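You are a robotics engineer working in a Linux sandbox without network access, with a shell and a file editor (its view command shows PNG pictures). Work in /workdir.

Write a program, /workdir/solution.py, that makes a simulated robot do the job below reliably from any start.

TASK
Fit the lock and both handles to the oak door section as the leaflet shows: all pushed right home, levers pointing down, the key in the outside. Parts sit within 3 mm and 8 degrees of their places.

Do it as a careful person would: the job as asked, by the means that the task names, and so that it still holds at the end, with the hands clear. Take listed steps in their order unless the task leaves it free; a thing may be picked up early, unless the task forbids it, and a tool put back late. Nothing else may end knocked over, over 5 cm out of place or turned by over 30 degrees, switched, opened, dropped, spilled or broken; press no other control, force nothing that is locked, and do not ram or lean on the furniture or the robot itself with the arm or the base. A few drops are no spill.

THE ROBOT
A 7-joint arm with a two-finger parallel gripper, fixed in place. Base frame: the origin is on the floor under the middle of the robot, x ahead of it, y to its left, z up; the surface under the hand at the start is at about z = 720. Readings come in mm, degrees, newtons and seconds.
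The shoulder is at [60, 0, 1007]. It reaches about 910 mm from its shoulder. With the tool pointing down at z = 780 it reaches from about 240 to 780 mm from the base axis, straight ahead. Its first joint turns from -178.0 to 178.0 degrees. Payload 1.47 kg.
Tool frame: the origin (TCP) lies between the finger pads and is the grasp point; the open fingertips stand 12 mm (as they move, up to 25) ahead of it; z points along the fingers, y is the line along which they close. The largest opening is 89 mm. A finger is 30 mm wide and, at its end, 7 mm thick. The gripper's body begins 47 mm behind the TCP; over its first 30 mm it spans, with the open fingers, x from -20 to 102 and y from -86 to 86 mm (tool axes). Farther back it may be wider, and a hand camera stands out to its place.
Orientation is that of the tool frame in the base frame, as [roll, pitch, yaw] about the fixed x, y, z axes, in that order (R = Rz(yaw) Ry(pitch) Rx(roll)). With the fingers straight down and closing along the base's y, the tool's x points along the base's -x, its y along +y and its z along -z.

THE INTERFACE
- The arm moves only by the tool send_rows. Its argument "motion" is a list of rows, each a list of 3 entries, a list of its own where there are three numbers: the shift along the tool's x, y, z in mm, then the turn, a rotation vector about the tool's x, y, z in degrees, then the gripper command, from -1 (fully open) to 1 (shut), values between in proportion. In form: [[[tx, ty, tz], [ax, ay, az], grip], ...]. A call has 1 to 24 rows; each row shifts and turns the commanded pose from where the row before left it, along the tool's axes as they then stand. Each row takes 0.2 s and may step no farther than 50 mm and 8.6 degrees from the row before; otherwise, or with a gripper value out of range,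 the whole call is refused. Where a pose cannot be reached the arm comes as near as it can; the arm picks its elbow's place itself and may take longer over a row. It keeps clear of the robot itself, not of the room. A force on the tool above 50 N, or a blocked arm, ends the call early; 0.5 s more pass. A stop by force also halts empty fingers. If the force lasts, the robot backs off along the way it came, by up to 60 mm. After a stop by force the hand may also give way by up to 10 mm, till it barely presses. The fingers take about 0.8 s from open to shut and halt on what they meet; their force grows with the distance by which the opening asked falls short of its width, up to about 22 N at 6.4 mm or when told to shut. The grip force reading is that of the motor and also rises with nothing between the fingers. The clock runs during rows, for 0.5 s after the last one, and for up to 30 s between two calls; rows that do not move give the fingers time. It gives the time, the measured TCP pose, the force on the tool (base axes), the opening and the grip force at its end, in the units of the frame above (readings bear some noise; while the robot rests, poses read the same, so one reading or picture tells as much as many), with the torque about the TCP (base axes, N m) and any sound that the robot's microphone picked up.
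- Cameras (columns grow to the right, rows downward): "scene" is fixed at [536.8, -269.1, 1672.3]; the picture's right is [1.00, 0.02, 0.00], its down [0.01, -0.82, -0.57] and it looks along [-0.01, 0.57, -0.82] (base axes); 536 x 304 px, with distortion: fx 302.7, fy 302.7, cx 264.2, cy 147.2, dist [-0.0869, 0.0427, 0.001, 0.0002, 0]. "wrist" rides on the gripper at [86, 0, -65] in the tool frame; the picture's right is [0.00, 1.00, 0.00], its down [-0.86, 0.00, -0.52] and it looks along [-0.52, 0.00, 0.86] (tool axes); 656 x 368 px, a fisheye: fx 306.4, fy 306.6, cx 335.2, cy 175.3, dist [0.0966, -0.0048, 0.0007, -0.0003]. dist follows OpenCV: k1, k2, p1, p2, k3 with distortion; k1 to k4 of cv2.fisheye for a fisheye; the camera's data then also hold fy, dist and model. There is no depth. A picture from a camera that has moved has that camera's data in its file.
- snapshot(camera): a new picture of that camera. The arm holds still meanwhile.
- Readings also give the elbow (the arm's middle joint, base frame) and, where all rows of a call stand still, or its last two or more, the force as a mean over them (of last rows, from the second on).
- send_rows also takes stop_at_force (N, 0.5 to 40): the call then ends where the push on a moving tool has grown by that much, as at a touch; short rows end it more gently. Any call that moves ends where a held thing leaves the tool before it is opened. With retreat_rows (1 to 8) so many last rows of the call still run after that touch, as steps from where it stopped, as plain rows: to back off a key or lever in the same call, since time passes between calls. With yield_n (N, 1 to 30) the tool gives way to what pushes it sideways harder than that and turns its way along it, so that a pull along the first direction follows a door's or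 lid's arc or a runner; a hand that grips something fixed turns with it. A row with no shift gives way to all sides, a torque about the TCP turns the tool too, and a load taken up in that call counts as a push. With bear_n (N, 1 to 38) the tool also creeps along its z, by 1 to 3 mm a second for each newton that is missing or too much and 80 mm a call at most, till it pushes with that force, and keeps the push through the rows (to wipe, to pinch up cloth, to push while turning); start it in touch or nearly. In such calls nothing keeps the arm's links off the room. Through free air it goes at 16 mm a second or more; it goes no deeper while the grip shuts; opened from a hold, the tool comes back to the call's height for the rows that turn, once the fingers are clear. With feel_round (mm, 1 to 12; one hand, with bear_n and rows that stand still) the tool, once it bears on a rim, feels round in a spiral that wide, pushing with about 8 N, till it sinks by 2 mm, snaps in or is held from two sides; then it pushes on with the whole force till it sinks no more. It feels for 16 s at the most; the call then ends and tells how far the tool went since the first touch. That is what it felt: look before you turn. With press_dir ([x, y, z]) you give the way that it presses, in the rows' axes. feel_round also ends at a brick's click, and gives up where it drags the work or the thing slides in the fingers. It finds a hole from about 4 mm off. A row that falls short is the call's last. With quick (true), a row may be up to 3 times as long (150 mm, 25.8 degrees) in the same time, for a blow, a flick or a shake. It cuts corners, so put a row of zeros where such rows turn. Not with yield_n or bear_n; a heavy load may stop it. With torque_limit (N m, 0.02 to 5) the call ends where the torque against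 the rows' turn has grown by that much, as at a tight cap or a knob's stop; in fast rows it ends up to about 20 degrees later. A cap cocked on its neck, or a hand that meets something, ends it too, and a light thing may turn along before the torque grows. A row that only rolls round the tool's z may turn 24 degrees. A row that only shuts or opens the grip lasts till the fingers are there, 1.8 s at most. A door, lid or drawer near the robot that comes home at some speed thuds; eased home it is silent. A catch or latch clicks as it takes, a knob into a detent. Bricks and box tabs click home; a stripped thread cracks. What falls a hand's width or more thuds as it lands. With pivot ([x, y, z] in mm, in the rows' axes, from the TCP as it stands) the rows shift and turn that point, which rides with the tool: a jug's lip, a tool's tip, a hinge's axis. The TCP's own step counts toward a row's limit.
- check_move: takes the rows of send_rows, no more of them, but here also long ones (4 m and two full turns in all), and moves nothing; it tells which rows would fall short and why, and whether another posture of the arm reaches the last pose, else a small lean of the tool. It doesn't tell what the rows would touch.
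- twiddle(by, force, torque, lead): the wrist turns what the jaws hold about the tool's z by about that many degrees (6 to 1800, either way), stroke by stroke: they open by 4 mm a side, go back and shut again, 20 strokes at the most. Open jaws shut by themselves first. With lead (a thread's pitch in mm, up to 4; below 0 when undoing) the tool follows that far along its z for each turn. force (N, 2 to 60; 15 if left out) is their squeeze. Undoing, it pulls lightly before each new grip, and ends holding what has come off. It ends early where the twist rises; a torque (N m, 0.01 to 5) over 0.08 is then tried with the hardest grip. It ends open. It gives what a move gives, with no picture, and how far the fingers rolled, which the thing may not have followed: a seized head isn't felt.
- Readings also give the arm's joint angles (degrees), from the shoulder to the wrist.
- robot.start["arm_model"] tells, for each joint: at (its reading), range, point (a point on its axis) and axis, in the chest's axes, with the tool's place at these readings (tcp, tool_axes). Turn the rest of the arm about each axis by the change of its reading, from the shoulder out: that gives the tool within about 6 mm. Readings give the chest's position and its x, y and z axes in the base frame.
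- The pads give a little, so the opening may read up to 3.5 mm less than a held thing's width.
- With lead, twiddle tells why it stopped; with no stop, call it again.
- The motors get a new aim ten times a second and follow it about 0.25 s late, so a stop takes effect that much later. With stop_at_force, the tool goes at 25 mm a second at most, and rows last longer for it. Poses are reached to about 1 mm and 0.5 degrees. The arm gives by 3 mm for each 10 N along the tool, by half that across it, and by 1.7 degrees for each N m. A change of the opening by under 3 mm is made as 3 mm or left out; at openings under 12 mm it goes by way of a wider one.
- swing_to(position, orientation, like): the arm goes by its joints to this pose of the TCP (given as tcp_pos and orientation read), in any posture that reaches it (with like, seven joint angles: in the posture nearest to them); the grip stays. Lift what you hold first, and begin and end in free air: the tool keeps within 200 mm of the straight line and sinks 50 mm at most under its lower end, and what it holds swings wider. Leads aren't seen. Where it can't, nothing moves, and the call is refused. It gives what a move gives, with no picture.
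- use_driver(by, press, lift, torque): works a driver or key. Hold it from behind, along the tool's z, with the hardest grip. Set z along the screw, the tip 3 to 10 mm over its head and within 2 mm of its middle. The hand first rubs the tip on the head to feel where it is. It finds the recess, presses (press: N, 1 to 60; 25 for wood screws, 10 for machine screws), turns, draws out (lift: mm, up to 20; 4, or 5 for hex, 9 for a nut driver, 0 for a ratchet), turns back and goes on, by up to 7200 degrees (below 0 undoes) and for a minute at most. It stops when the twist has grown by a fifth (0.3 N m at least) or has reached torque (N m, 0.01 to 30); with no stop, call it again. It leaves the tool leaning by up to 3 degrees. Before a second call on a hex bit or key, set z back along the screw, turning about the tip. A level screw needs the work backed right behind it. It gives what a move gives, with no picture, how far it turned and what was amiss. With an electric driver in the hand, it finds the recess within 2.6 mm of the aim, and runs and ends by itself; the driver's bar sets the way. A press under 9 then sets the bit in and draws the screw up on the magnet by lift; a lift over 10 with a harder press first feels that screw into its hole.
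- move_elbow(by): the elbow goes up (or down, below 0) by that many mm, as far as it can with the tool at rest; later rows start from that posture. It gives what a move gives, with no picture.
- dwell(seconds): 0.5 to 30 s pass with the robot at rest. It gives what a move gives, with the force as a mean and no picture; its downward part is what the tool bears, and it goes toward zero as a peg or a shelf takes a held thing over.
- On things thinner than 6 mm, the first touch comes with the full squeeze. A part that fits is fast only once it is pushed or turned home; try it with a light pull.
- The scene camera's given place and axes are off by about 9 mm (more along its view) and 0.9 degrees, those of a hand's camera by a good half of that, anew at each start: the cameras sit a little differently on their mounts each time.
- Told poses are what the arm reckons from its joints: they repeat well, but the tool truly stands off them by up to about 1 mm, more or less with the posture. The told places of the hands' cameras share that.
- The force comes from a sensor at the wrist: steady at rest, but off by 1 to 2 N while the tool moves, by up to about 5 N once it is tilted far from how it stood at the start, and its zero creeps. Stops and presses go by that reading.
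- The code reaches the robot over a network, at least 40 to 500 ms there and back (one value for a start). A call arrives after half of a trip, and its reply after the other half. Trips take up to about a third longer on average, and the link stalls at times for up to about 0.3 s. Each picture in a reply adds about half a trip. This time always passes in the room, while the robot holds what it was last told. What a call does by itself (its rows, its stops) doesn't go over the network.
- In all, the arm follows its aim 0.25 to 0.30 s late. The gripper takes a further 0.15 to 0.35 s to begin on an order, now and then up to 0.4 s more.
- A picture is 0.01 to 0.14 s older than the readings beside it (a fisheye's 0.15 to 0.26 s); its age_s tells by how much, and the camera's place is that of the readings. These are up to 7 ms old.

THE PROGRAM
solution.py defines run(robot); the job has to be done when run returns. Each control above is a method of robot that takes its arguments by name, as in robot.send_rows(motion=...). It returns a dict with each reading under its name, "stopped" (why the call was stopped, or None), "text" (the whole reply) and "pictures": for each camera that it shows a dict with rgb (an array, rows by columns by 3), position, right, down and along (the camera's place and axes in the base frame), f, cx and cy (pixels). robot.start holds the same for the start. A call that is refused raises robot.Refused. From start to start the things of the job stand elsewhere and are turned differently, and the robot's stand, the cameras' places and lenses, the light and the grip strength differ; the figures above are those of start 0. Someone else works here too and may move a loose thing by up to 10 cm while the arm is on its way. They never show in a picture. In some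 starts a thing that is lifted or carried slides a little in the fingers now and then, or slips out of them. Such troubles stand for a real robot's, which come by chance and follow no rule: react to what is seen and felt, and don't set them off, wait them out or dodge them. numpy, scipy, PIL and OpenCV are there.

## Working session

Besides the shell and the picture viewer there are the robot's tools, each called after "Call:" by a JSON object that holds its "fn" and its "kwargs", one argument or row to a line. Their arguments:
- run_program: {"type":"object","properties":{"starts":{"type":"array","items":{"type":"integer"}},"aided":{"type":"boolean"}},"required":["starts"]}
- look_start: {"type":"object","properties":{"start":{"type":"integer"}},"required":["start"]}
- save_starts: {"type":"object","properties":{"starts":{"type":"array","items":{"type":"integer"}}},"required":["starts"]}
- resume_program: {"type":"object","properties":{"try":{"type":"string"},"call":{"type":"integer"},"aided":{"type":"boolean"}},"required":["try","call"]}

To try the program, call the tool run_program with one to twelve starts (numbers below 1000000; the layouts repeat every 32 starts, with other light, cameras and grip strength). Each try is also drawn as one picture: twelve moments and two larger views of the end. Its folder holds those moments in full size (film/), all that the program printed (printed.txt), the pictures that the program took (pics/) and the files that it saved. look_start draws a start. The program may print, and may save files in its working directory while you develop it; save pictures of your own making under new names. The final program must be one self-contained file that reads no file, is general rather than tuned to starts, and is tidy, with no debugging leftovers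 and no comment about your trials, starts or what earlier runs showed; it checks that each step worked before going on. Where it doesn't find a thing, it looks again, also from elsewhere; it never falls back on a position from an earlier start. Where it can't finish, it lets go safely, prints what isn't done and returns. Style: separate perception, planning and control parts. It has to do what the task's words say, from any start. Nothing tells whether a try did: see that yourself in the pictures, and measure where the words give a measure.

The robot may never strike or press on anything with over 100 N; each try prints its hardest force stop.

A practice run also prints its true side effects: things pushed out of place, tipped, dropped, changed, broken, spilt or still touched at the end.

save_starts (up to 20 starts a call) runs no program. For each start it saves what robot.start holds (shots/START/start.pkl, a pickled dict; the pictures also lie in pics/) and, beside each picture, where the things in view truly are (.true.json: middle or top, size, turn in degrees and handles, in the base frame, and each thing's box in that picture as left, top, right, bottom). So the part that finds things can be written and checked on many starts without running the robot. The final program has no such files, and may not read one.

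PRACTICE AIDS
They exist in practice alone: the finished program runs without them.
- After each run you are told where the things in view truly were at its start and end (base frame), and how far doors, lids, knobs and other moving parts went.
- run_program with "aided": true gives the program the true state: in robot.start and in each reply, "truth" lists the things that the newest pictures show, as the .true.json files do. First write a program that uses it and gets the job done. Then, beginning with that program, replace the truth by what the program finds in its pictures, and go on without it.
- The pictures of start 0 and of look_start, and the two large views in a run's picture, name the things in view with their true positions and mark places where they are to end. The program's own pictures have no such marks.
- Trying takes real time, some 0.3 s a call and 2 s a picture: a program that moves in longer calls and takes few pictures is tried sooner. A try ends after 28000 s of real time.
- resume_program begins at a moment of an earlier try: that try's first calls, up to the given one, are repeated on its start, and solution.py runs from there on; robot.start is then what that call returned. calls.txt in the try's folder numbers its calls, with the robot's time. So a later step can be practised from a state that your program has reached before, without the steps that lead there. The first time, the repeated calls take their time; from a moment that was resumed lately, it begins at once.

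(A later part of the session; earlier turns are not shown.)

```bash
cd /workdir; cat src/scene.py
```

```text
# =============================================================================
# Perception: what stands where
# =============================================================================

BENCH_HEIGHT = 720.0                # roughly; the door's foot tells it better
SURE = 0.38                         # the least support with which a thing counts as seen
PLAIN = 0.48                        # with more, there is no need to look for a better pose
GONE = 0.25                         # with less, a thing is no longer there
HOME_TOLERANCE = 1.5
MOST_SLACK = 2.1
SPINDLE_PLAY = 2.3                  # degrees, in the lock's hub
GAUGE_LENGTHS = 0, -3, 3, -7, 7, -12, 12, -20, 20
SEATED = (2, 2, 0.4, 3, 3, 4)        # how far a part in a holder may be from where the holder has it
BENCH_CELL = 10.0
BENCH_RADIUS = 600.0                # the parts lie this near the door
SLIPS = [(0, 0, 0), (0, 4, 0), (0, 9, 0), (4, 0, 0), (-4, 0, 0), (0, 0, 9), (0, 0, -9)]     # along, across, round
LONGEST_SLIDE = 9.0, 14.0           # in the fingers, that pictures still follow
REACH = 880.0                       # nothing farther from the base axis can be picked up


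def best_of(items):
    return max(items, key=lambda item: item.support, default=None)


class Scene:
    """The door, the bench top, the things that have been found, and those that were where they no longer are."""

    def __init__(self):
        self.door, self.items, self.bench, self.walls = None, [], np.zeros((0, 3)), []
        self.lost, self.refuted = [], []

    def without(self, *items):
        return [item for item in self.items if item not in items]

    def of(self, *kinds):
        return [item for item in self.items if item.kind in kinds]

    @property
    def foot(self):
        """The door's frame, lowered to the bench."""
        return self.door.T @ shift(0, 0, -DOOR_HEIGHT)

    @property
    def height(self):
        return BENCH_HEIGHT if self.door is None else self.foot[2, 3]

    def fitted(self):
        return [item for item in self.items if item.home is not None]

    def inland(self, point):
        """How far the point lies within the bench's rim."""
        return cv2.pointPolygonTest(cv2.convexHull(self.bench[:, :2].astype(np.float32)), point[:2].tolist(), True)

    def in_holder(self, part):
        return any(part.clearance(board, 0) < -2.5 for board in self.of(*BOARDS))

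    def at_door(self, item):
        return item.clearance(self.door, 30) < 30

    def lift_needed(self, part):
        """How far the part has to rise to be clear of a holder."""
        return 75.0 if part.kind is LEVER and part.T[2, 2] > 0.7 else 45.0

    def free_spots(self, part, count):
        """Points of the bench, apart from each other, with the most room round them for the part."""
        points = self.bench[np.abs(np.linalg.norm(self.bench[:, :2], axis=1) - 550) < 190][::5]
        radius = np.linalg.norm(points[:, :2], axis=1)
        room = np.min([cdist(points[:, :2], apply(item.T, item.shape.outline[::3])[:, :2]).min(1) for item in self.without(part)], 0)
        inland = (cdist(points, self.bench) < part.shape.radius + 25).sum(1) * BENCH_CELL ** 2 / (np.pi * (part.shape.radius + 25) ** 2)
        worth, spots = np.minimum(room, part.shape.radius + 70) + 200 * inland - 0.25 * np.abs(radius - 520), []
        for _ in range(count):
            spots.append(np.r_[points[np.argmax(worth), :2], self.height])
            worth[np.linalg.norm(points - spots[-1], axis=1) < 90] = -np.inf
        return spots

    def weigh(self, item, pictures, others, give=None):
        """Fit the item to the pictures that show it best, and note their support; give starts with the item's y, levelled."""
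        large = item.shape.radius > 150
        views = best_pictures(item.centre[None], pictures, others, 8 if large else 5)[0]
        if views:
            fit([item], views, others, give or ((20, 20, 6, 1, 1, 10) if large else (10, 10, 4, 8, 8, 12)),
                (12, 6, 3) if large else (8, 4, 2.5), frame(item.centre, item.T[:3, 1] + 1e-6 * X, Z))
        item.support = support(item, views, others) * min(1, 0.6 + 0.2 * len(views)) if views else 0.0
        return item

    def polish(self, item, pictures, others, give=None):
        """Weigh the item, and its look-alike poses too; it takes the best of them."""
        self.weigh(item, pictures, others, give)
        for _ in range(3):
            rivals = [self.weigh(Item(item.kind, item.T @ doubt), pictures, others, give) for doubt in item.kind.doubts]
            rival = best_of(rival for rival in rivals if rival.support > item.support + 0.01 and self.has_room(rival, others))
            if rival is None:
                break
            item.T, item.support = rival.T, rival.support
        return item

    def worth(self, item):
        """The item's support, less for each time that a close look has shown no such thing there."""
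        return item.support - 0.12 * sum(other.kind is item.kind and np.linalg.norm(other.centre - item.centre) < 8 for other in self.refuted)

    def seek(self, kind, spots, pictures, others, tumbled=False):
        """The best borne out thing of this kind near the spots that is clear of the others, or None."""
        for picture in pictures:
            picture.explain(others, self.of(DOOR, *BOARDS) if tumbled else ())
        poses = search(kind.shape, kind.tumbles if tumbled else kind.rests, spots, pictures, others, 40 * tumbled)
        found = [self.weigh(Item(kind, T), pictures, others) for T in poses]
        found = sorted((item for item in found if self.has_room(item, others)), key=self.worth, reverse=True)
        found = [self.polish(item, pictures, others) for item in found[:4] if self.worth(item) > self.worth(found[0]) - 0.1]
        return max((item for item in found if self.has_room(item, others)), key=self.worth, default=None)

    def seek_part(self, kind, pictures, centre, radius, others, tumbled):
        """The best borne out part of this kind round the centre: at rest on the level, or else, if asked, in any attitude."""
        found = self.seek(kind, self.resting_spots(centre, radius), pictures, others)
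        if tumbled and (found is None or self.worth(found) < PLAIN):
            rival = self.seek(kind, self.odd_spots(centre, radius, others), pictures, others, True)
            if rival is not None and self.worth(rival) > max(SURE, 0 if found is None else self.worth(found) + 0.05):
                return rival
        return found

    def settle(self, part):
        """Put a part that is seen to all but touch the bench right onto it."""
        gap = apply(part.T, part.shape.outline)[:, 2].min() - self.height
        if part.home is None and -5 < gap < 2:
            part.T = shift(0, 0, -gap) @ part.T

    def has_room(self, item, others):
        outline = apply(item.T, item.shape.outline)
        middle = outline[np.linalg.norm(outline - item.centre, axis=1) < 45]
        sunk = item.kind in PARTS and np.any(middle[:, 2] < self.foot[2, 3] - 5)
        cores = apply(item.T, item.shape.spheres[:, :3])
        return not sunk and all(item.clearance(other, 0) > -6 and (other.kind is not item.kind or other.distance(cores, 0) > -2) for other in others)

    def find_door(self, spots, pictures):
        door = self.seek(DOOR, spots, pictures, [])
        if door is not None and door.support > 0.25:
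            self.door, self.items = door, [door]
        return self.door is not None

    def calibrate(self, pictures):
        """Fix the door's pose and the camera's place on the hand together."""
        for _ in range(2):
            self.polish(self.door, pictures, [])
            fit([self.door], pictures, [], (10, 10, 10, 1, 1, 5), (10, 6, 4, 2.5, 2), mount_give=(6, 6, 6, 1, 1, 1))
        self.door.support = support(self.door, pictures)

    def map_bench(self, pictures):
        """Find the points round the door where the pictures show bare bench top."""
        steps = np.arange(-700, 701, BENCH_CELL)
        local = np.array([(a, b, 0) for a, b in itertools.product(steps, steps)])
        points = apply(self.foot, local)
        tones = np.array([np.where(picture.visible(points, self.items)[:, None],
                                   picture.sample(picture.project(points)[None])[0], np.nan) for picture in pictures])
        hues = np.dstack([np.log(tones[..., :1] + 15) / 15, tones[..., 1:] / (tones[..., :1] + 15)])
        usual = np.nanmedian(hues[:, self.door.shape.solids[2].distance(local - DOOR_HEIGHT * Z) < 60], (0, 1))
        votes = (np.abs(hues - usual).max(2) < 0.06).sum(0)
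        bare = (votes > 0.6 * np.isfinite(tones[..., 0]).sum(0)).reshape(len(steps), -1).astype(np.uint8)
        bare = cv2.morphologyEx(bare, cv2.MORPH_OPEN, np.ones((3, 3)))
        patches = cv2.connectedComponents(cv2.dilate(bare, np.ones((5, 5))))[1] * bare
        self.bench = np.unique(np.r_[self.bench, points[patches.ravel() == np.bincount(patches[patches > 0]).argmax()]], axis=0)
        self.put_up_walls()

    def put_up_walls(self):
        """Bar the room beside the bench, which hasn't been looked at."""
        local = apply(inv(self.foot), self.bench)
        self.walls = [Thing(Shape().box(local[:, 0].min() + 100, 600, y, y + side * 60, 0, 600, edges=False), self.foot)
                      for side, y in ((-1, local[:, 1].min() - 80), (1, local[:, 1].max() + 80))]

    def resting_spots(self, centre, radius):
        """Spots round the centre, on the bench and on the boards, near which a part could lie."""
        spots = spots_round(np.r_[centre[:2], self.foot[2, 3]], radius)
        spots = spots[np.linalg.norm(spots[:, :2], axis=1) < REACH]
        on_bench = np.array([np.any(np.abs(self.bench - spot).max(1) < CELL) for spot in spots])
        on_board = np.array([any(board.distance(spot[None], CELL) < CELL / 2 for board in self.of(DOOR, *BOARDS)) for spot in spots])
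        return np.r_[spots[on_bench], spots[on_board] + BOARD_THICKNESS * Z]

    def odd_spots(self, centre, radius, others):
        """Spots round the centre near which a part could lean on one of the others, or lie on top of it."""
        beside = [spot for spot in self.resting_spots(centre, radius) if any(other.distance(spot[None] + 5 * Z, 70) < 70 for other in others)]
        tops = np.concatenate([apply(thing.T, thing.shape.ledges) for thing in self.of(DOOR, *BOARDS)])
        near = np.linalg.norm((tops - centre)[:, :2], axis=1) < radius
        return np.r_[np.reshape(beside, (-1, 3)), tops[near & (tops[:, 2] > self.height + 14)]]

    def lacks(self, kind):
        return len(self.of(kind)) < max(1, len(kind.homes))

    def unfitted(self, kind):
        """How many homes of this kind are still empty."""
        return len(kind.homes) - sum(item.kind is kind for item in self.fitted())

    def missing(self):
        return list(filter(self.lacks, BOARDS + LEAFLETS + PARTS))

    def keep(self, item, least=SURE):
        if item is not None and self.worth(item) > least:
            self.items.append(item)
        return item in self.items

    def forget(self, item):
        self.items.remove(item)
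        self.lost.append(item)

    def find_missing(self, pictures, centre, radius, tumbled=False):
        """Search these pictures for all that isn't known: boards, leaflets, parts in their holders, loose parts."""
        for kind in filter(self.lacks, BOARDS + LEAFLETS):
            self.keep(self.seek(kind, spots_round(np.r_[centre[:2], self.foot[2, 3]], radius + 100), pictures, self.items), PLAIN)
        if not len(self.bench):
            self.map_bench(pictures)
        for board in self.of(*BOARDS):
            for kind, poses in board.kind.holders.items():
                if self.lacks(kind):
                    held = [self.weigh(Item(kind, board.T @ T), pictures, self.items, SEATED) for T in poses]
                    best = self.polish(best_of(held), pictures, self.items, SEATED)
                    self.keep(best if self.has_room(best, self.without(board)) else None)
        for kind in PARTS:
            while self.lacks(kind) and self.keep(self.seek_part(kind, pictures, centre, radius, self.items, tumbled), 0.3):
                pass

    def find_hanging(self, part, pictures):
        """See whether a part that was lost on its way into the door has stayed in it."""
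        if part.home is not None and self.lacks(part.kind):
            self.gauge(part, pictures)
            part.support = support(part, pictures, self.items)
            self.keep(part)

    def reconsider(self, part, pictures):
        """Give a part that the pictures bear out poorly a pose that they bear out clearly better, if there is one."""
        if part.support < SURE + 0.04:
            rival = self.seek_part(part.kind, pictures, part.centre, CELL, self.without(part), True)
            if rival is not None and rival.support > part.support + 0.08:
                part.T, part.support = rival.T, rival.support

    def shows(self, item, pictures, share):
        """In how many of the pictures this share of the item is in view."""
        points, count = apply(item.T, item.shape.points), 0
        for picture in pictures:
            front = points[~item.hides(picture.eye, points)]
            near = np.linalg.norm(item.centre - picture.eye) < 550
            count += near and picture.visible(front, self.without(item)).mean() > share
        return count

    def refit(self, item, pictures):
        """Fit a loose thing anew; a part is taken to rest level unless the pictures clearly say otherwise."""
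        kind, others = item.kind, self.without(item)
        if kind not in PARTS:
            return self.polish(item, pictures, others, (4, 4, 1.5, 0.3, 0.3, 2))
        free = self.polish(Item(kind, item.T), pictures, others, (4, 4, 3, 6, 6, 6))
        flat = best_of(self.polish(Item(kind, T), pictures, others, (4, 4, 1, 6 if kind.wheel and abs(T[2, 1]) < 0.1 else 0.1, 0.1, 6))
                       for T in kind.levelled(item.T) + kind.levelled(free.T))
        best = flat if flat is not None and flat.support > free.support - 0.05 else free
        item.T, item.support = best.T, best.support
        self.settle(item)
        return item

    def review(self, pictures, centre, radius):
        """Fit the loose things near the centre to new pictures, and forget those that are gone."""
        for item in self.of(*BOARDS, *LEAFLETS) + self.of(*PARTS):
            near = item.home is None and item.distance(centre[None], radius) < radius
            views = best_pictures(item.centre[None], pictures, self.without(item), 8)[0] if near else []
            before = Item(item.kind, item.T)
            if self.shows(item, views, 0.6 if item.kind in PARTS else 0.4) >= 2 and self.refit(item, views).support < GONE:
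                self.forget(item)
                self.refuted.append(before)

    def confirm(self, part, picture):
        """Fit a part that is about to be taken to a close picture; whether it is still there."""
        seen = Item(part.kind, part.T)
        fit([seen], [picture], self.without(part), (0.7, 0.7, 0.3, 0.2, 0.2, 0.4), (8, 4, 2.5))
        part.support = edge_support(seen, [picture], self.without(part))
        if part.support > GONE:
            part.T = seen.T
        return part.support > GONE

    def register(self, picture, base):
        """Correct the picture's tool pose by the door or a board in it, and return that pose."""
        if base is not None:
            items = [base, *self.fitted()] if base is self.door else [base]
            body = [Thing(item.shape, item.T) for item in items]
            give = (0.8, 0.8, 0.8, 0.12, 0.12, 0.12) if base is self.door else (1.5, 1.5, 0.8, 0.15, 0.15, 0.4)
            fit(body, [picture], self.without(*items), give, (6, 3, 2), shift(picture.tool[:3, 3]))
            picture.move_to(base.T @ inv(body[0].T) @ picture.tool)
        return picture.tool

    def homes(self, kind):
        """The kind's homes in the door's frame. A spindle that bears just one lever tips within its play."""
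        levers, hub = [item.home for item in self.fitted() if item.kind is LEVER], SPINDLE.homes[0]
        tilt = SPINDLE_PLAY * (levers.count(0) - levers.count(1)) * (kind in (SPINDLE, LEVER))
        return [hub @ turn(X, tilt) @ inv(hub) @ home for home in kind.homes]

    def home_of(self, part):
        return self.door.T @ self.homes(part.kind)[part.home]

    def target(self, part, site, picture):
        """The part's pose at the site, moved sideways along with what it goes on or into, as the picture shows that."""
        for anchor in self.of(part.kind.anchor) if site.home is not None else ():
            end = anchor.shape.outline[:, 1].max() * -np.sign(site.way @ anchor.T[:3, 1]) * Y
            seen, sideways = Thing(anchor.shape, anchor.T), self.door.T[:3, 0]
            give = (0.2, 0.5, 0.1, 1.0, 0.1, 1.0) if anchor.kind is SPINDLE else (0.3, 0.5, 0.1, 0.1, 0.1, 0.1)
            fit([seen], [picture], self.without(anchor), give, (4, 2), anchor.T)
            offset = apply(seen.T, end) - apply(self.home_of(anchor), end)
            return shift((offset @ sideways) * sideways + (part.kind is KEY) * (offset @ site.way) * site.way) @ site.T
        return site.T

    def place(self, part, site, short):
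        part.home = site.home
        part.T = shift(-short * site.way) @ (site.T if site.home is None else self.home_of(part))

    def sides_of(self, way):
        """The door's sides, -1 outside and 1 inside, that show a part which went in this way."""
        return (1,) if way @ self.door.T[:3, 1] < -0.5 else (-1,)

    def way_home(self, part):
        """The direction from a part in the door towards its home."""
        axis = self.home_of(part)[:3, :3] @ part.kind.entry
        return -axis if part.kind.through and (self.home_of(part) - part.T)[:3, 3] @ axis < 0 else axis

    def shortfall(self, part):
        return (self.home_of(part) - part.T)[:3, 3] @ self.way_home(part)

    def slack(self, part):
        """How far from home the part is best left: two levers that move as one with the spindle share a small gap."""
        shares = [self.shortfall(lever) / 2 for lever in self.fitted() if lever.kind is part.kind is LEVER]
        return sum(shares) if len(shares) == 2 and 0.6 < sum(shares) < MOST_SLACK else 0.0

    def gauge(self, part, pictures):
        """See how far a part in the door stands from its home."""
        home, others, entry = self.home_of(part), self.without(part), part.kind.entry
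        rivals = [Item(part.kind, part.T)] + [Item(part.kind, home @ shift(length * entry)) for length in GAUGE_LENGTHS]
        swing = (2, 1.5, 1) if part.kind is LEVER else (0.3, 0.3, 0.3)
        for rival in rivals:
            fit([rival], pictures, others, np.r_[0.3 + 2.5 * np.abs(entry), swing], (6, 3, 2), rival.T)
            rival.support = edge_support(rival, pictures, others) + 0.02 * (rival is rivals[0])
        best = best_of(rivals)
        part.T, part.support = home @ shift((apply(inv(home), best.T[:3, 3]) @ entry) * entry), best.support

    def inspect(self, pictures):
        """Gauge the parts in the door that the pictures show, and forget those that have come off; those that aren't home."""
        for picture in pictures:
            self.register(picture, self.door)
        gauged = []
        for part in self.fitted():
            if self.shows(part, pictures, 0.04 if part.kind.through else 0.15):
                self.gauge(part, pictures)
                if part.support < GONE and part.kind not in (LOCK, CYLINDER, SPINDLE) and self.shows(part, pictures, 0.3):
                    self.forget(part)
                else:
                    gauged.append(part)
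        return [part for part in gauged if self.shortfall(part) > max(HOME_TOLERANCE, self.slack(part) + 0.6)]


class Load:
    """A part between the pads. Its pose in the tool frame follows from where it lay and from the pictures since.

    A touch is the tool's pose when a point of the part met the door's top. After a long slide its pose is in doubt.
    """

    def __init__(self, part, grip, tool):
        self.part, self.contact, self.exact = part, grip.contact, grip.exact
        self.held = self.guess = grip.contact.seated(inv(tool) @ part.T)
        self.views, self.touches, self.supports, self.in_doubt = [], [], [], False

    def fitted(self, T, slip, views, give, reaches):
        line = T[:3, :3] @ self.contact.line
        about = frame(apply(T, self.contact.point), line, np.cross(line, Y))
        item = Item(self.part.kind, about @ twist((slip[0], 0, slip[1], 0, slip[2], 0)) @ inv(about) @ T)
        fit([item], views, [], give, reaches, about)
        item.support = edge_support(item, views[-1:])
        return item

    def see(self, view):
        """Take in a new picture, given in the tool frame."""
        earlier, roll = self.views[-3:], 0.1 if self.contact.flat or self.part.kind is ROSE else 1.0
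        seen = self.fitted(self.guess, SLIPS[0], [*earlier, view], (0.5, 0.2, 0.3, roll, 0.3, 0.2), (5, 3, 2))
        self.views = [*earlier, view]
        if earlier:
            slid = best_of(self.fitted(seen.T, slip, [view], (3, 0.2, 3, 4 * roll, 6, 0.2), (12, 6, 3, 2)) for slip in SLIPS)
            gain, loss = slid.support - seen.support, edge_support(seen, earlier) - edge_support(slid, earlier)
            if gain >= 0.04 and gain + loss >= 0.16:
                slide = gap_between(*(item.T @ shift(self.contact.point) for item in (seen, slid)))
                self.in_doubt |= bool(np.any(np.greater(slide, LONGEST_SLIDE)))
                seen, self.guess, self.views, self.touches = slid, slid.T, [view], []
        self.held, self.part.support = seen.T, seen.support
        self.supports.append(seen.support)
        self.in_doubt |= seen.support < 0.48 * np.mean(self.supports[:2])
```

```bash
cd /workdir; cat src/geo.py src/models.py src/kinds.py
```

```text
import contextlib
import copy
import itertools
from collections import Counter
from functools import cached_property, lru_cache

import cv2
import numpy as np
from scipy.spatial.distance import cdist
from scipy.spatial.transform import Rotation

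# =============================================================================
# Geometry: poses are 4x4 matrices, lengths are mm, angles are degrees
# =============================================================================

X, Y, Z = np.eye(3)


def unit(v):
    v = np.asarray(v, float)
    return v / np.maximum(np.linalg.norm(v, axis=-1, keepdims=True), 1e-12)


def pose(rotation=np.eye(3), position=(0, 0, 0)):
    T = np.zeros((4, 4))
    T[:3, :3], T[:3, 3], T[3, 3] = rotation, position, 1
    return T


def shift(x, y=None, z=None):
    return pose(position=x if y is None else (x, y, z))


def turn(axis, angle):
    return pose(cv2.Rodrigues(np.radians(angle) * np.asarray(axis, float))[0])


def twist(step):
    """The pose given by a shift and a rotation vector."""
    return pose(cv2.Rodrigues(np.radians(np.asarray(step[3:6], float)))[0], step[:3])


def untwist(T):
    return np.r_[T[:3, 3], Rotation.from_matrix(T[:3, :3]).as_rotvec(degrees=True)]


def inv(T):
    return pose(T[:3, :3].T, -T[:3, :3].T @ T[:3, 3])


def apply(T, points):
    return np.asarray(points, float) @ T[:3, :3].T + T[:3, 3]


def frame(position, x, z):
    """The pose with this z axis whose x axis lies as near to x as it can."""
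    z = unit(z)
    y = unit(np.cross(z, x))
    return pose(np.c_[np.cross(y, z), y, z], position)


def gap_between(A, B):
    """Distance and angle between two poses."""
    step = untwist(inv(A) @ B)
    return np.linalg.norm(step[:3]), np.linalg.norm(step[3:])


def blend(A, B, share):
    return A @ twist(untwist(inv(A) @ B) * share)


def heading(v):
    return np.degrees(np.arctan2(v[1], v[0]))


def level(angle):
    """The level unit vector with this heading."""
    return np.array([np.cos(np.radians(angle)), np.sin(np.radians(angle)), 0.0])


def wrap(angle):
    return (angle + 180.0) % 360.0 - 180.0
# =============================================================================
# Models of the hand and of the things on the bench
# =============================================================================

FULL_OPENING = 88.8
BOARD_THICKNESS = 8.6
DOOR_HEIGHT = 190.0                 # from the bench to the door's upper edge


def fingertip(opening):
    """How far the fingertips stand ahead of the TCP; they swing on an arc."""
    return np.sqrt(55.0 ** 2 - (opening / 2 - 9) ** 2) - 30


def add_fingers(shape, opening):
    tip, pad = fingertip(opening), opening / 2
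    for side in (-1, 1):
        shape.box(-15, 15, side * pad, side * (pad + 7.5), tip - 42, tip, edges=False)
        shape.box(-10.5, 10.5, side * (pad + 3), side * (pad + 13), tip - 42, tip - 11, edges=False)
        link = np.array([[pad + 3, tip - 44], [pad + 21, tip - 38], [pad + 50, tip - 68], [pad + 50, tip - 88], [10, -85]])
        shape.prism(link * (side, 1), -15, 15, ALONG_X, edges=False)
    return shape


@lru_cache(maxsize=None)
def fingers_shape(opening):
    return add_fingers(Shape(), opening)


@lru_cache(maxsize=None)
def hand_shape(opening):
    """The whole hand; all but the fingers is some mm oversize."""
    shape = add_fingers(Shape(), opening)
    shape.box(-25, 25, -57, 57, -85, -44, edges=False).box(-42, 42, -54, 54, -160, -80, edges=False)
    shape.box(-63, -30, -30, 30, -130, -80, edges=False)
    shape.prism(arc((0, 0), 48, count=9)[:-1], -300, -160, edges=False)
    return shape.prism([[30, -142], [121, -113], [121, -57], [67, -57], [30, -112]], -20, 20, ALONG_Y, edges=False)


def keyhole(centre, radius, end, half):
    """The profile of a lock cylinder, its stem towards -x."""
    neck = np.degrees(np.arcsin(half / radius))
    return np.r_[arc(centre, radius, neck - 180, 180 - neck), [[end, centre[1] + half], [end, centre[1] - half]]]


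def door_shape():
    """Origin on the upper edge; x towards the spindle's end, y from the outside to the inside."""
    shape = Shape(5).tint(YELLOW, (-110, 0, -20), (110, 0, -20), 16)
    shape.box(-119.7, 119.7, -22.1, 22.1, -115.2, 0).box(-120, 120, -22, 22, -180, -115, edges=False)
    shape.box(-135, 135, -64.8, 64.8, -DOOR_HEIGHT, -179.5).mark(rectangle(-95.5, 95.5, -11.2, 11.2), 0)
    for side in (-1, 1):
        for outline in (arc((36, -50), 8.7), arc((17, -50), 3.25), arc((55, -50), 3.25), keyhole((-30, -50), 9.2, -55.3, 5.75)):
            shape.mark(outline, side * 22.1, ALONG_Y, 2.5)
        shape.mark(rectangle(-65.3, 5.3, -106.5, -88), side * 22.1, ALONG_Y)
        gusset = np.array([[22.1, -89.9], [31.9, -89.9], [60.5, -179.5], [22.1, -179.5]]) * (side, 1)
        shape.prism(gusset, 89.7, 112.2, ALONG_X).prism(gusset, -112.2, -89.7, ALONG_X)
    return shape


def board_shape(row):
    """A parts board with a lever block and two disc slots in a row at this y; origin on its top."""
    shape = Shape(5).tint(YELLOW, (-140, 0, 0), (140, 0, 0)).tint(YELLOW, (-60, -80, 0), (-60, 80, 0))
    shape.box(-154.8, 154.8, -89.9, 89.9, -BOARD_THICKNESS, 0).box(-124.8, -85.1, row - 19.8, row + 19.8, 0, 56.5)
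    shape.mark(arc((-105, row), 10.3, 22.5, 382.5, 9), 56.5, spacing=2.5)
    for x in (20, 110):
        shape.box(x - 30.1, x + 30.1, row - 13.2, row + 13.2, 0, 12.2).mark(rectangle(x - 21.9, x + 21.9, row - 5.2, row + 5.2), 12.2)
    return shape


def lock_board_shape():
    return board_shape(-45).box(-49.7, 109.9, 33.8, 66.8, 0, 28).mark(rectangle(-40.8, 101, 42.2, 58.4), 28)


def cylinder_board_shape():
    shape = board_shape(45).box(-44, -26, -56, -28, 0, 14.5, edges=False)
    for x0, x1, y in ((19, 61, -60), (19, 61, -20), (98, 128, -60), (98, 128, 0)):
        shape.box(x0, x1, y - 4, y + 4, 0, 17.5, edges=False)
    return shape


def leaflet_shape(depth, height):
    """A leaflet on its stand; origin on the bench, the printed side towards -y."""
    foot, top = -depth / 2, depth / 2 - 37
    shape = Shape(8).tint(GREY, (-200, 0, 1), (200, 0, 1))
    shape.prism([[foot, 0], [top, height], [top + 3, height - 2], [foot + 4, 0]], -210, 210, ALONG_X, edges=False)
    shape.box(-210, 210, foot, -foot, 0, 1.5, edges=False)
    shape.line([[-210, foot, 2], [-210, top, height], [210, top, height], [210, foot, 2], [-210, foot, 2]])
    shape.line([[-210, foot + 6, 2], [-210, -foot, 2], [210, -foot, 2], [210, foot + 6, 2]])
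    rib = [[-foot - 10, 2], [foot + 0.72 * (top - foot) + 4, 0.72 * height], [foot + 5, 2]]
    for x in (-126, 126):
        shape.prism(rib, x - 1, x + 1, ALONG_X, edges=False).line(lift(np.array(rib[:2]), x, ALONG_X))
    return shape


def lock_shape():
    """Origin on the middle of the faceplate, the latch towards +x."""
    shape = Shape(4).tint(GREY, (-76, 0, -1), (-46, 0, -1), 5).tint(GREY, (4, 0, -1), (22, 0, -1), 5).tint(GREY, (66, 0, -1), (76, 0, -1), 2)
    shape.tint(YELLOW, (38, 1, 5), (50, 1, 5), 6).box(-94.7, 94.7, -11, 11, -2.5, 0).box(-69.8, 69.8, -6.5, 6.5, -74, -2.5)
    shape.prism([[-6.3, 0], [6.3, 0], [6.3, 12.7], [2.5, 12.7]], 32, 56.2, ALONG_X).mark(rectangle(-38, -4.3, -4.9, 4.9), 0)
    return shape.mark(arc((-83.2, 0), 2.9), 0, spacing=2).mark(arc((83.2, 0), 2.9), 0, spacing=2)


def cylinder_shape():
    """Origin in the middle of the round part, the stem towards -x."""
    shape = Shape(2).tint(YELLOW, (-12, -25, 0), (-12, 25, 0), 16)
    shape.rod((0, 0), 8.27, -32.8, 32.8, ALONG_Y).box(-24.6, -6.7, -32.8, 32.8, -4.87, 4.87)
    for side in (-1, 1):
        shape.line(lift(arc((0, 0), 8.27, -140, 140), side * 4.7, ALONG_Y))
        shape.mark(rectangle(-6.25, 2.3, -1.1, 1.1), side * 32.8, ALONG_Y, 1)
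    return shape


def spindle_shape():
    shape = Shape(4).tint(GREY, (0, -48, 0), (0, 48, 0), 12)
    section = np.concatenate([np.array([[4, -3.2], [4, 3.2]]) @ turn(Z, angle)[:2, :2].T for angle in range(0, 360, 90)])
    shape.prism(section, -53.8, 53.8, ALONG_Y, edges=False).box(-2.9, 2.9, -54.9, 54.9, -2.9, 2.9, edges=False)
    for plane, side in itertools.product((ALONG_Z, ALONG_Z @ turn(Y, 90)), (-1, 1)):
        shape.mark(rectangle(-3.2, 3.2, -53.8, 53.8), side * 4, plane)
    for side in (-1, 1):
        shape.mark(rectangle(-2.9, 2.9, -2.9, 2.9), side * 54.9, ALONG_Y, 2)
    return shape


def plate_shape():
    shape = Shape(2.5).tint(GREY, (-12, 0, 15), (12, 0, 15), 6).tint(GREY, (-12, 0, -15), (12, 0, -15), 6)
    shape.rod((0, 0), 24.7, -4.8, 4.8, ALONG_Y)
    for y in (-4.8, 4.8):
        shape.mark(keyhole((7.6, 0), 9.45, -17, 6), y, ALONG_Y)
    return shape


def rose_shape():
    """Origin on the face that meets the door, the pegs towards +y."""
    shape = Shape(2.5).tint(GREY, (-12, -5, 15), (12, -5, 15), 6).tint(GREY, (-12, -5, -15), (12, -5, -15), 6)
    shape.rod((0, 0), 24.7, -9.8, 0, ALONG_Y)
    for x in (-19.2, 19.2):
        shape.rod((x, 0), 2.75, 0, 12.4, ALONG_Y)
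    return shape.mark(arc((0, 0), 7.1), 0, ALONG_Y).mark(arc((0, 0), 7.1), -9.8, ALONG_Y)


def lever_shape():
    """Origin at the socket's mouth, which faces +y; the grip points along -z."""
    shape = Shape(3).tint(GREY, (0, -6, 0), (0, -50, 0), 5).tint(GREY, (0, -46.6, -12), (0, -46.6, -108), 10)
    shape.rod((0, 0), 9.3, -58.3, 0, ALONG_Y).rod((0, -46.6), 9.1, -114.5, -9.3, ALONG_Z, (True, False))
    return shape.mark(rectangle(-4.4, 4.4, -4.4, 4.4), 0, ALONG_Y, 2)


def key_shape():
    """Origin at the shoulder, the blade towards +y."""
    corners = (((7, -5.5), 0), ((-7, -5.5), 90), ((-7, -21.4), 180), ((7, -21.4), 270))
    bow = np.concatenate([arc(centre, 5.45, angle, angle + 90, 4) for centre, angle in corners])
    shape = Shape(2).tint(RED, (-7, -6, 0), (-7, -21, 0)).tint(RED, (7, -6, 0), (7, -21, 0)).prism(bow, -3.9, 3.9, edges=False)
    for z in (-3.9, 3.9):
        shape.mark(bow, z).mark(arc((0, -19.7), 2.1), z)
    shape.box(-4.3, 4.4, 0, 25.4, -1, 1, edges=False).line([[4.5, 0, 0], [4.5, 4, 0]])
    return shape.line([[-4.3, 0, 0], [-4.3, 22.4, 0], [0, 25.4, 0]])
class Kind:
    """A kind of thing: its shape, how it may lie, and where it belongs in the door.

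    twins are turns that leave the shape as it is, doubts are moves after which it looks much the same.
    A part goes in along entry, in its own frame, on or into its anchor; a through part may go either way.
    A wheel can stand anywhere on its rim.
    """

    def __init__(self, name, shape, attitudes=(np.eye(4),), twins=(), doubts=(), homes=(), holders=None,
                 entry=Y, anchor=None, through=False, wheel=False):
        self.name, self.shape, self.attitudes, self.doubts, self.homes = name, shape, attitudes, doubts, homes
        self.twins, self.holders = [np.eye(4), *twins], holders or {}
        self.entry, self.anchor, self.through, self.wheel = entry, anchor, through, wheel

    @cached_property
    def rests(self):
        return resting(self.shape, self.attitudes, np.clip(600 / self.shape.radius, 5, 15))

    @cached_property
    def tumbles(self):
        """Poses in which the thing touches a level top in any attitude at all."""
        ups = [up for up in VIEW_DIRECTIONS if all(apply(twin, up) @ (3, 2, 9) <= up @ (3, 2, 9) + 1 for twin in self.twins)]
        return resting(self.shape, [inv(frame((0, 0, 0), X, up)) for up in ups], 15)

    def levelled(self, T):
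        """The poses near T in which the thing rests as it does on a level top or in a holder."""
        ups = np.array([twin[:3, :3] @ attitude[2, :3] for attitude in (*self.attitudes, np.eye(4)) for twin in self.twins])
        if self.wheel:
            ups = np.r_[ups[np.abs(ups[:, 1]) > 0.1], [unit(T[2, :3] * (1, 0, 1))]]
        swings = np.cross(np.unique(ups[ups @ T[2, :3] > 0.96].round(4), axis=0), T[2, :3])
        return [T @ shift(self.shape.centre) @ twist([0, 0, 0, *np.degrees(swing)]) @ shift(-self.shape.centre) for swing in swings]


def both_faces(home):
    """A home on the door's outside, and the one opposite."""
    return [home, shift(home[:3, 3] * (1, -1, 1)) @ turn(Z, 180)]


def either_way(axis, *lengths):
    return [shift(sign * length * axis) for length in lengths for sign in (-1, 1)]


def common_holders(row):
    """Poses, on a board, of parts in the holders that both boards have."""
    return {LEVER: [shift(-105, row, 115) @ turn(Z, a) @ shift(0, 46.6, 0) for a in range(0, 360, 15)],
            PLATE: [shift(20, row, 25.4) @ turn(Z, a) for a in (0, 180)],
            ROSE: [shift(110, row, 25.4) @ turn(Z, a) @ shift(0, 4.9, 0) for a in (0, 180)]}


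LOCK = Kind("lock", lock_shape(), [np.eye(4), turn(X, 86.5), turn(X, -86.5)], doubts=[turn(Z, 180)], homes=[np.eye(4)], entry=-Z)
CYLINDER = Kind("cylinder", cylinder_shape(), [turn(Y, -8), turn(X, 90)], [turn(X, 180)], homes=[shift(-30, 0, -50)], through=True)
SPINDLE = Kind("spindle", spindle_shape(), doubts=either_way(Y, 5), homes=[shift(36, 0, -50)], through=True,
               twins=[turn(Z, a) @ turn(Y, b) for a in (0, 180) for b in (0, 90, 180, 270)][1:])
PLATE = Kind("keyhole plate", plate_shape(), [turn(X, 90), *(turn(Y, a) for a in range(-90, 91, 45))], [turn(X, 180)],
             [turn(Y, a) for a in range(45, 360, 45)], [shift(-38, -27, -50), shift(-38, 27, -50) @ turn(X, 180)],
             anchor=CYLINDER, wheel=True)
ROSE = Kind("rose", rose_shape(), [turn(X, 90), turn(X, -60), *(turn(Y, a) for a in range(0, 180, 45))], [turn(Y, 180)],
            [shift(0, -9.8, 0) @ turn(Z, 180), *(turn(Y, a) for a in range(30, 180, 30))], both_faces(shift(36, -22, -50)),
            wheel=True)
LEVER = Kind("lever", lever_shape(), [turn(Y, 90), turn(Y, -90)], homes=both_faces(shift(36, -32, -50)),
             doubts=either_way(Y, 7) + either_way(Z, 7, 15), anchor=SPINDLE)
KEY = Kind("key", key_shape(), twins=[turn(Y, 180)], homes=[shift(-32, -33, -50)], anchor=CYLINDER)
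PARTS = LOCK, LEVER, CYLINDER, SPINDLE, KEY, PLATE, ROSE       # the easiest to tell apart come first

DOOR = Kind("door", door_shape(), doubts=[turn(Z, 180), *either_way(X, 12, 24)])
BOARDS = (Kind("lock board", lock_board_shape(),
               holders={**common_holders(-45), LOCK: [shift(30, 50, 74) @ turn(Z, a) for a in (0, 180)]}),
          Kind("cylinder board", cylinder_board_shape(),
               holders={**common_holders(45), CYLINDER: [shift(48.1, -40, 22.8)], SPINDLE: [shift(115, -30, 18.4)],
                        KEY: [shift(-35, -26.7, 18.6)]}))
LEAFLETS = tuple(Kind("leaflet", leaflet_shape(*size), doubts=either_way(Y, 12, 25)) for size in ((235, 236), (193, 265)))


class Item(Thing):
    """A thing of a known kind: how well the last pictures bore it out, its home once it is fitted, and the grips that failed on it."""

    def __init__(self, kind, T):
        super().__init__(kind.shape, T)
        self.kind, self.support, self.home, self.failed = kind, 0.0, None, []
```

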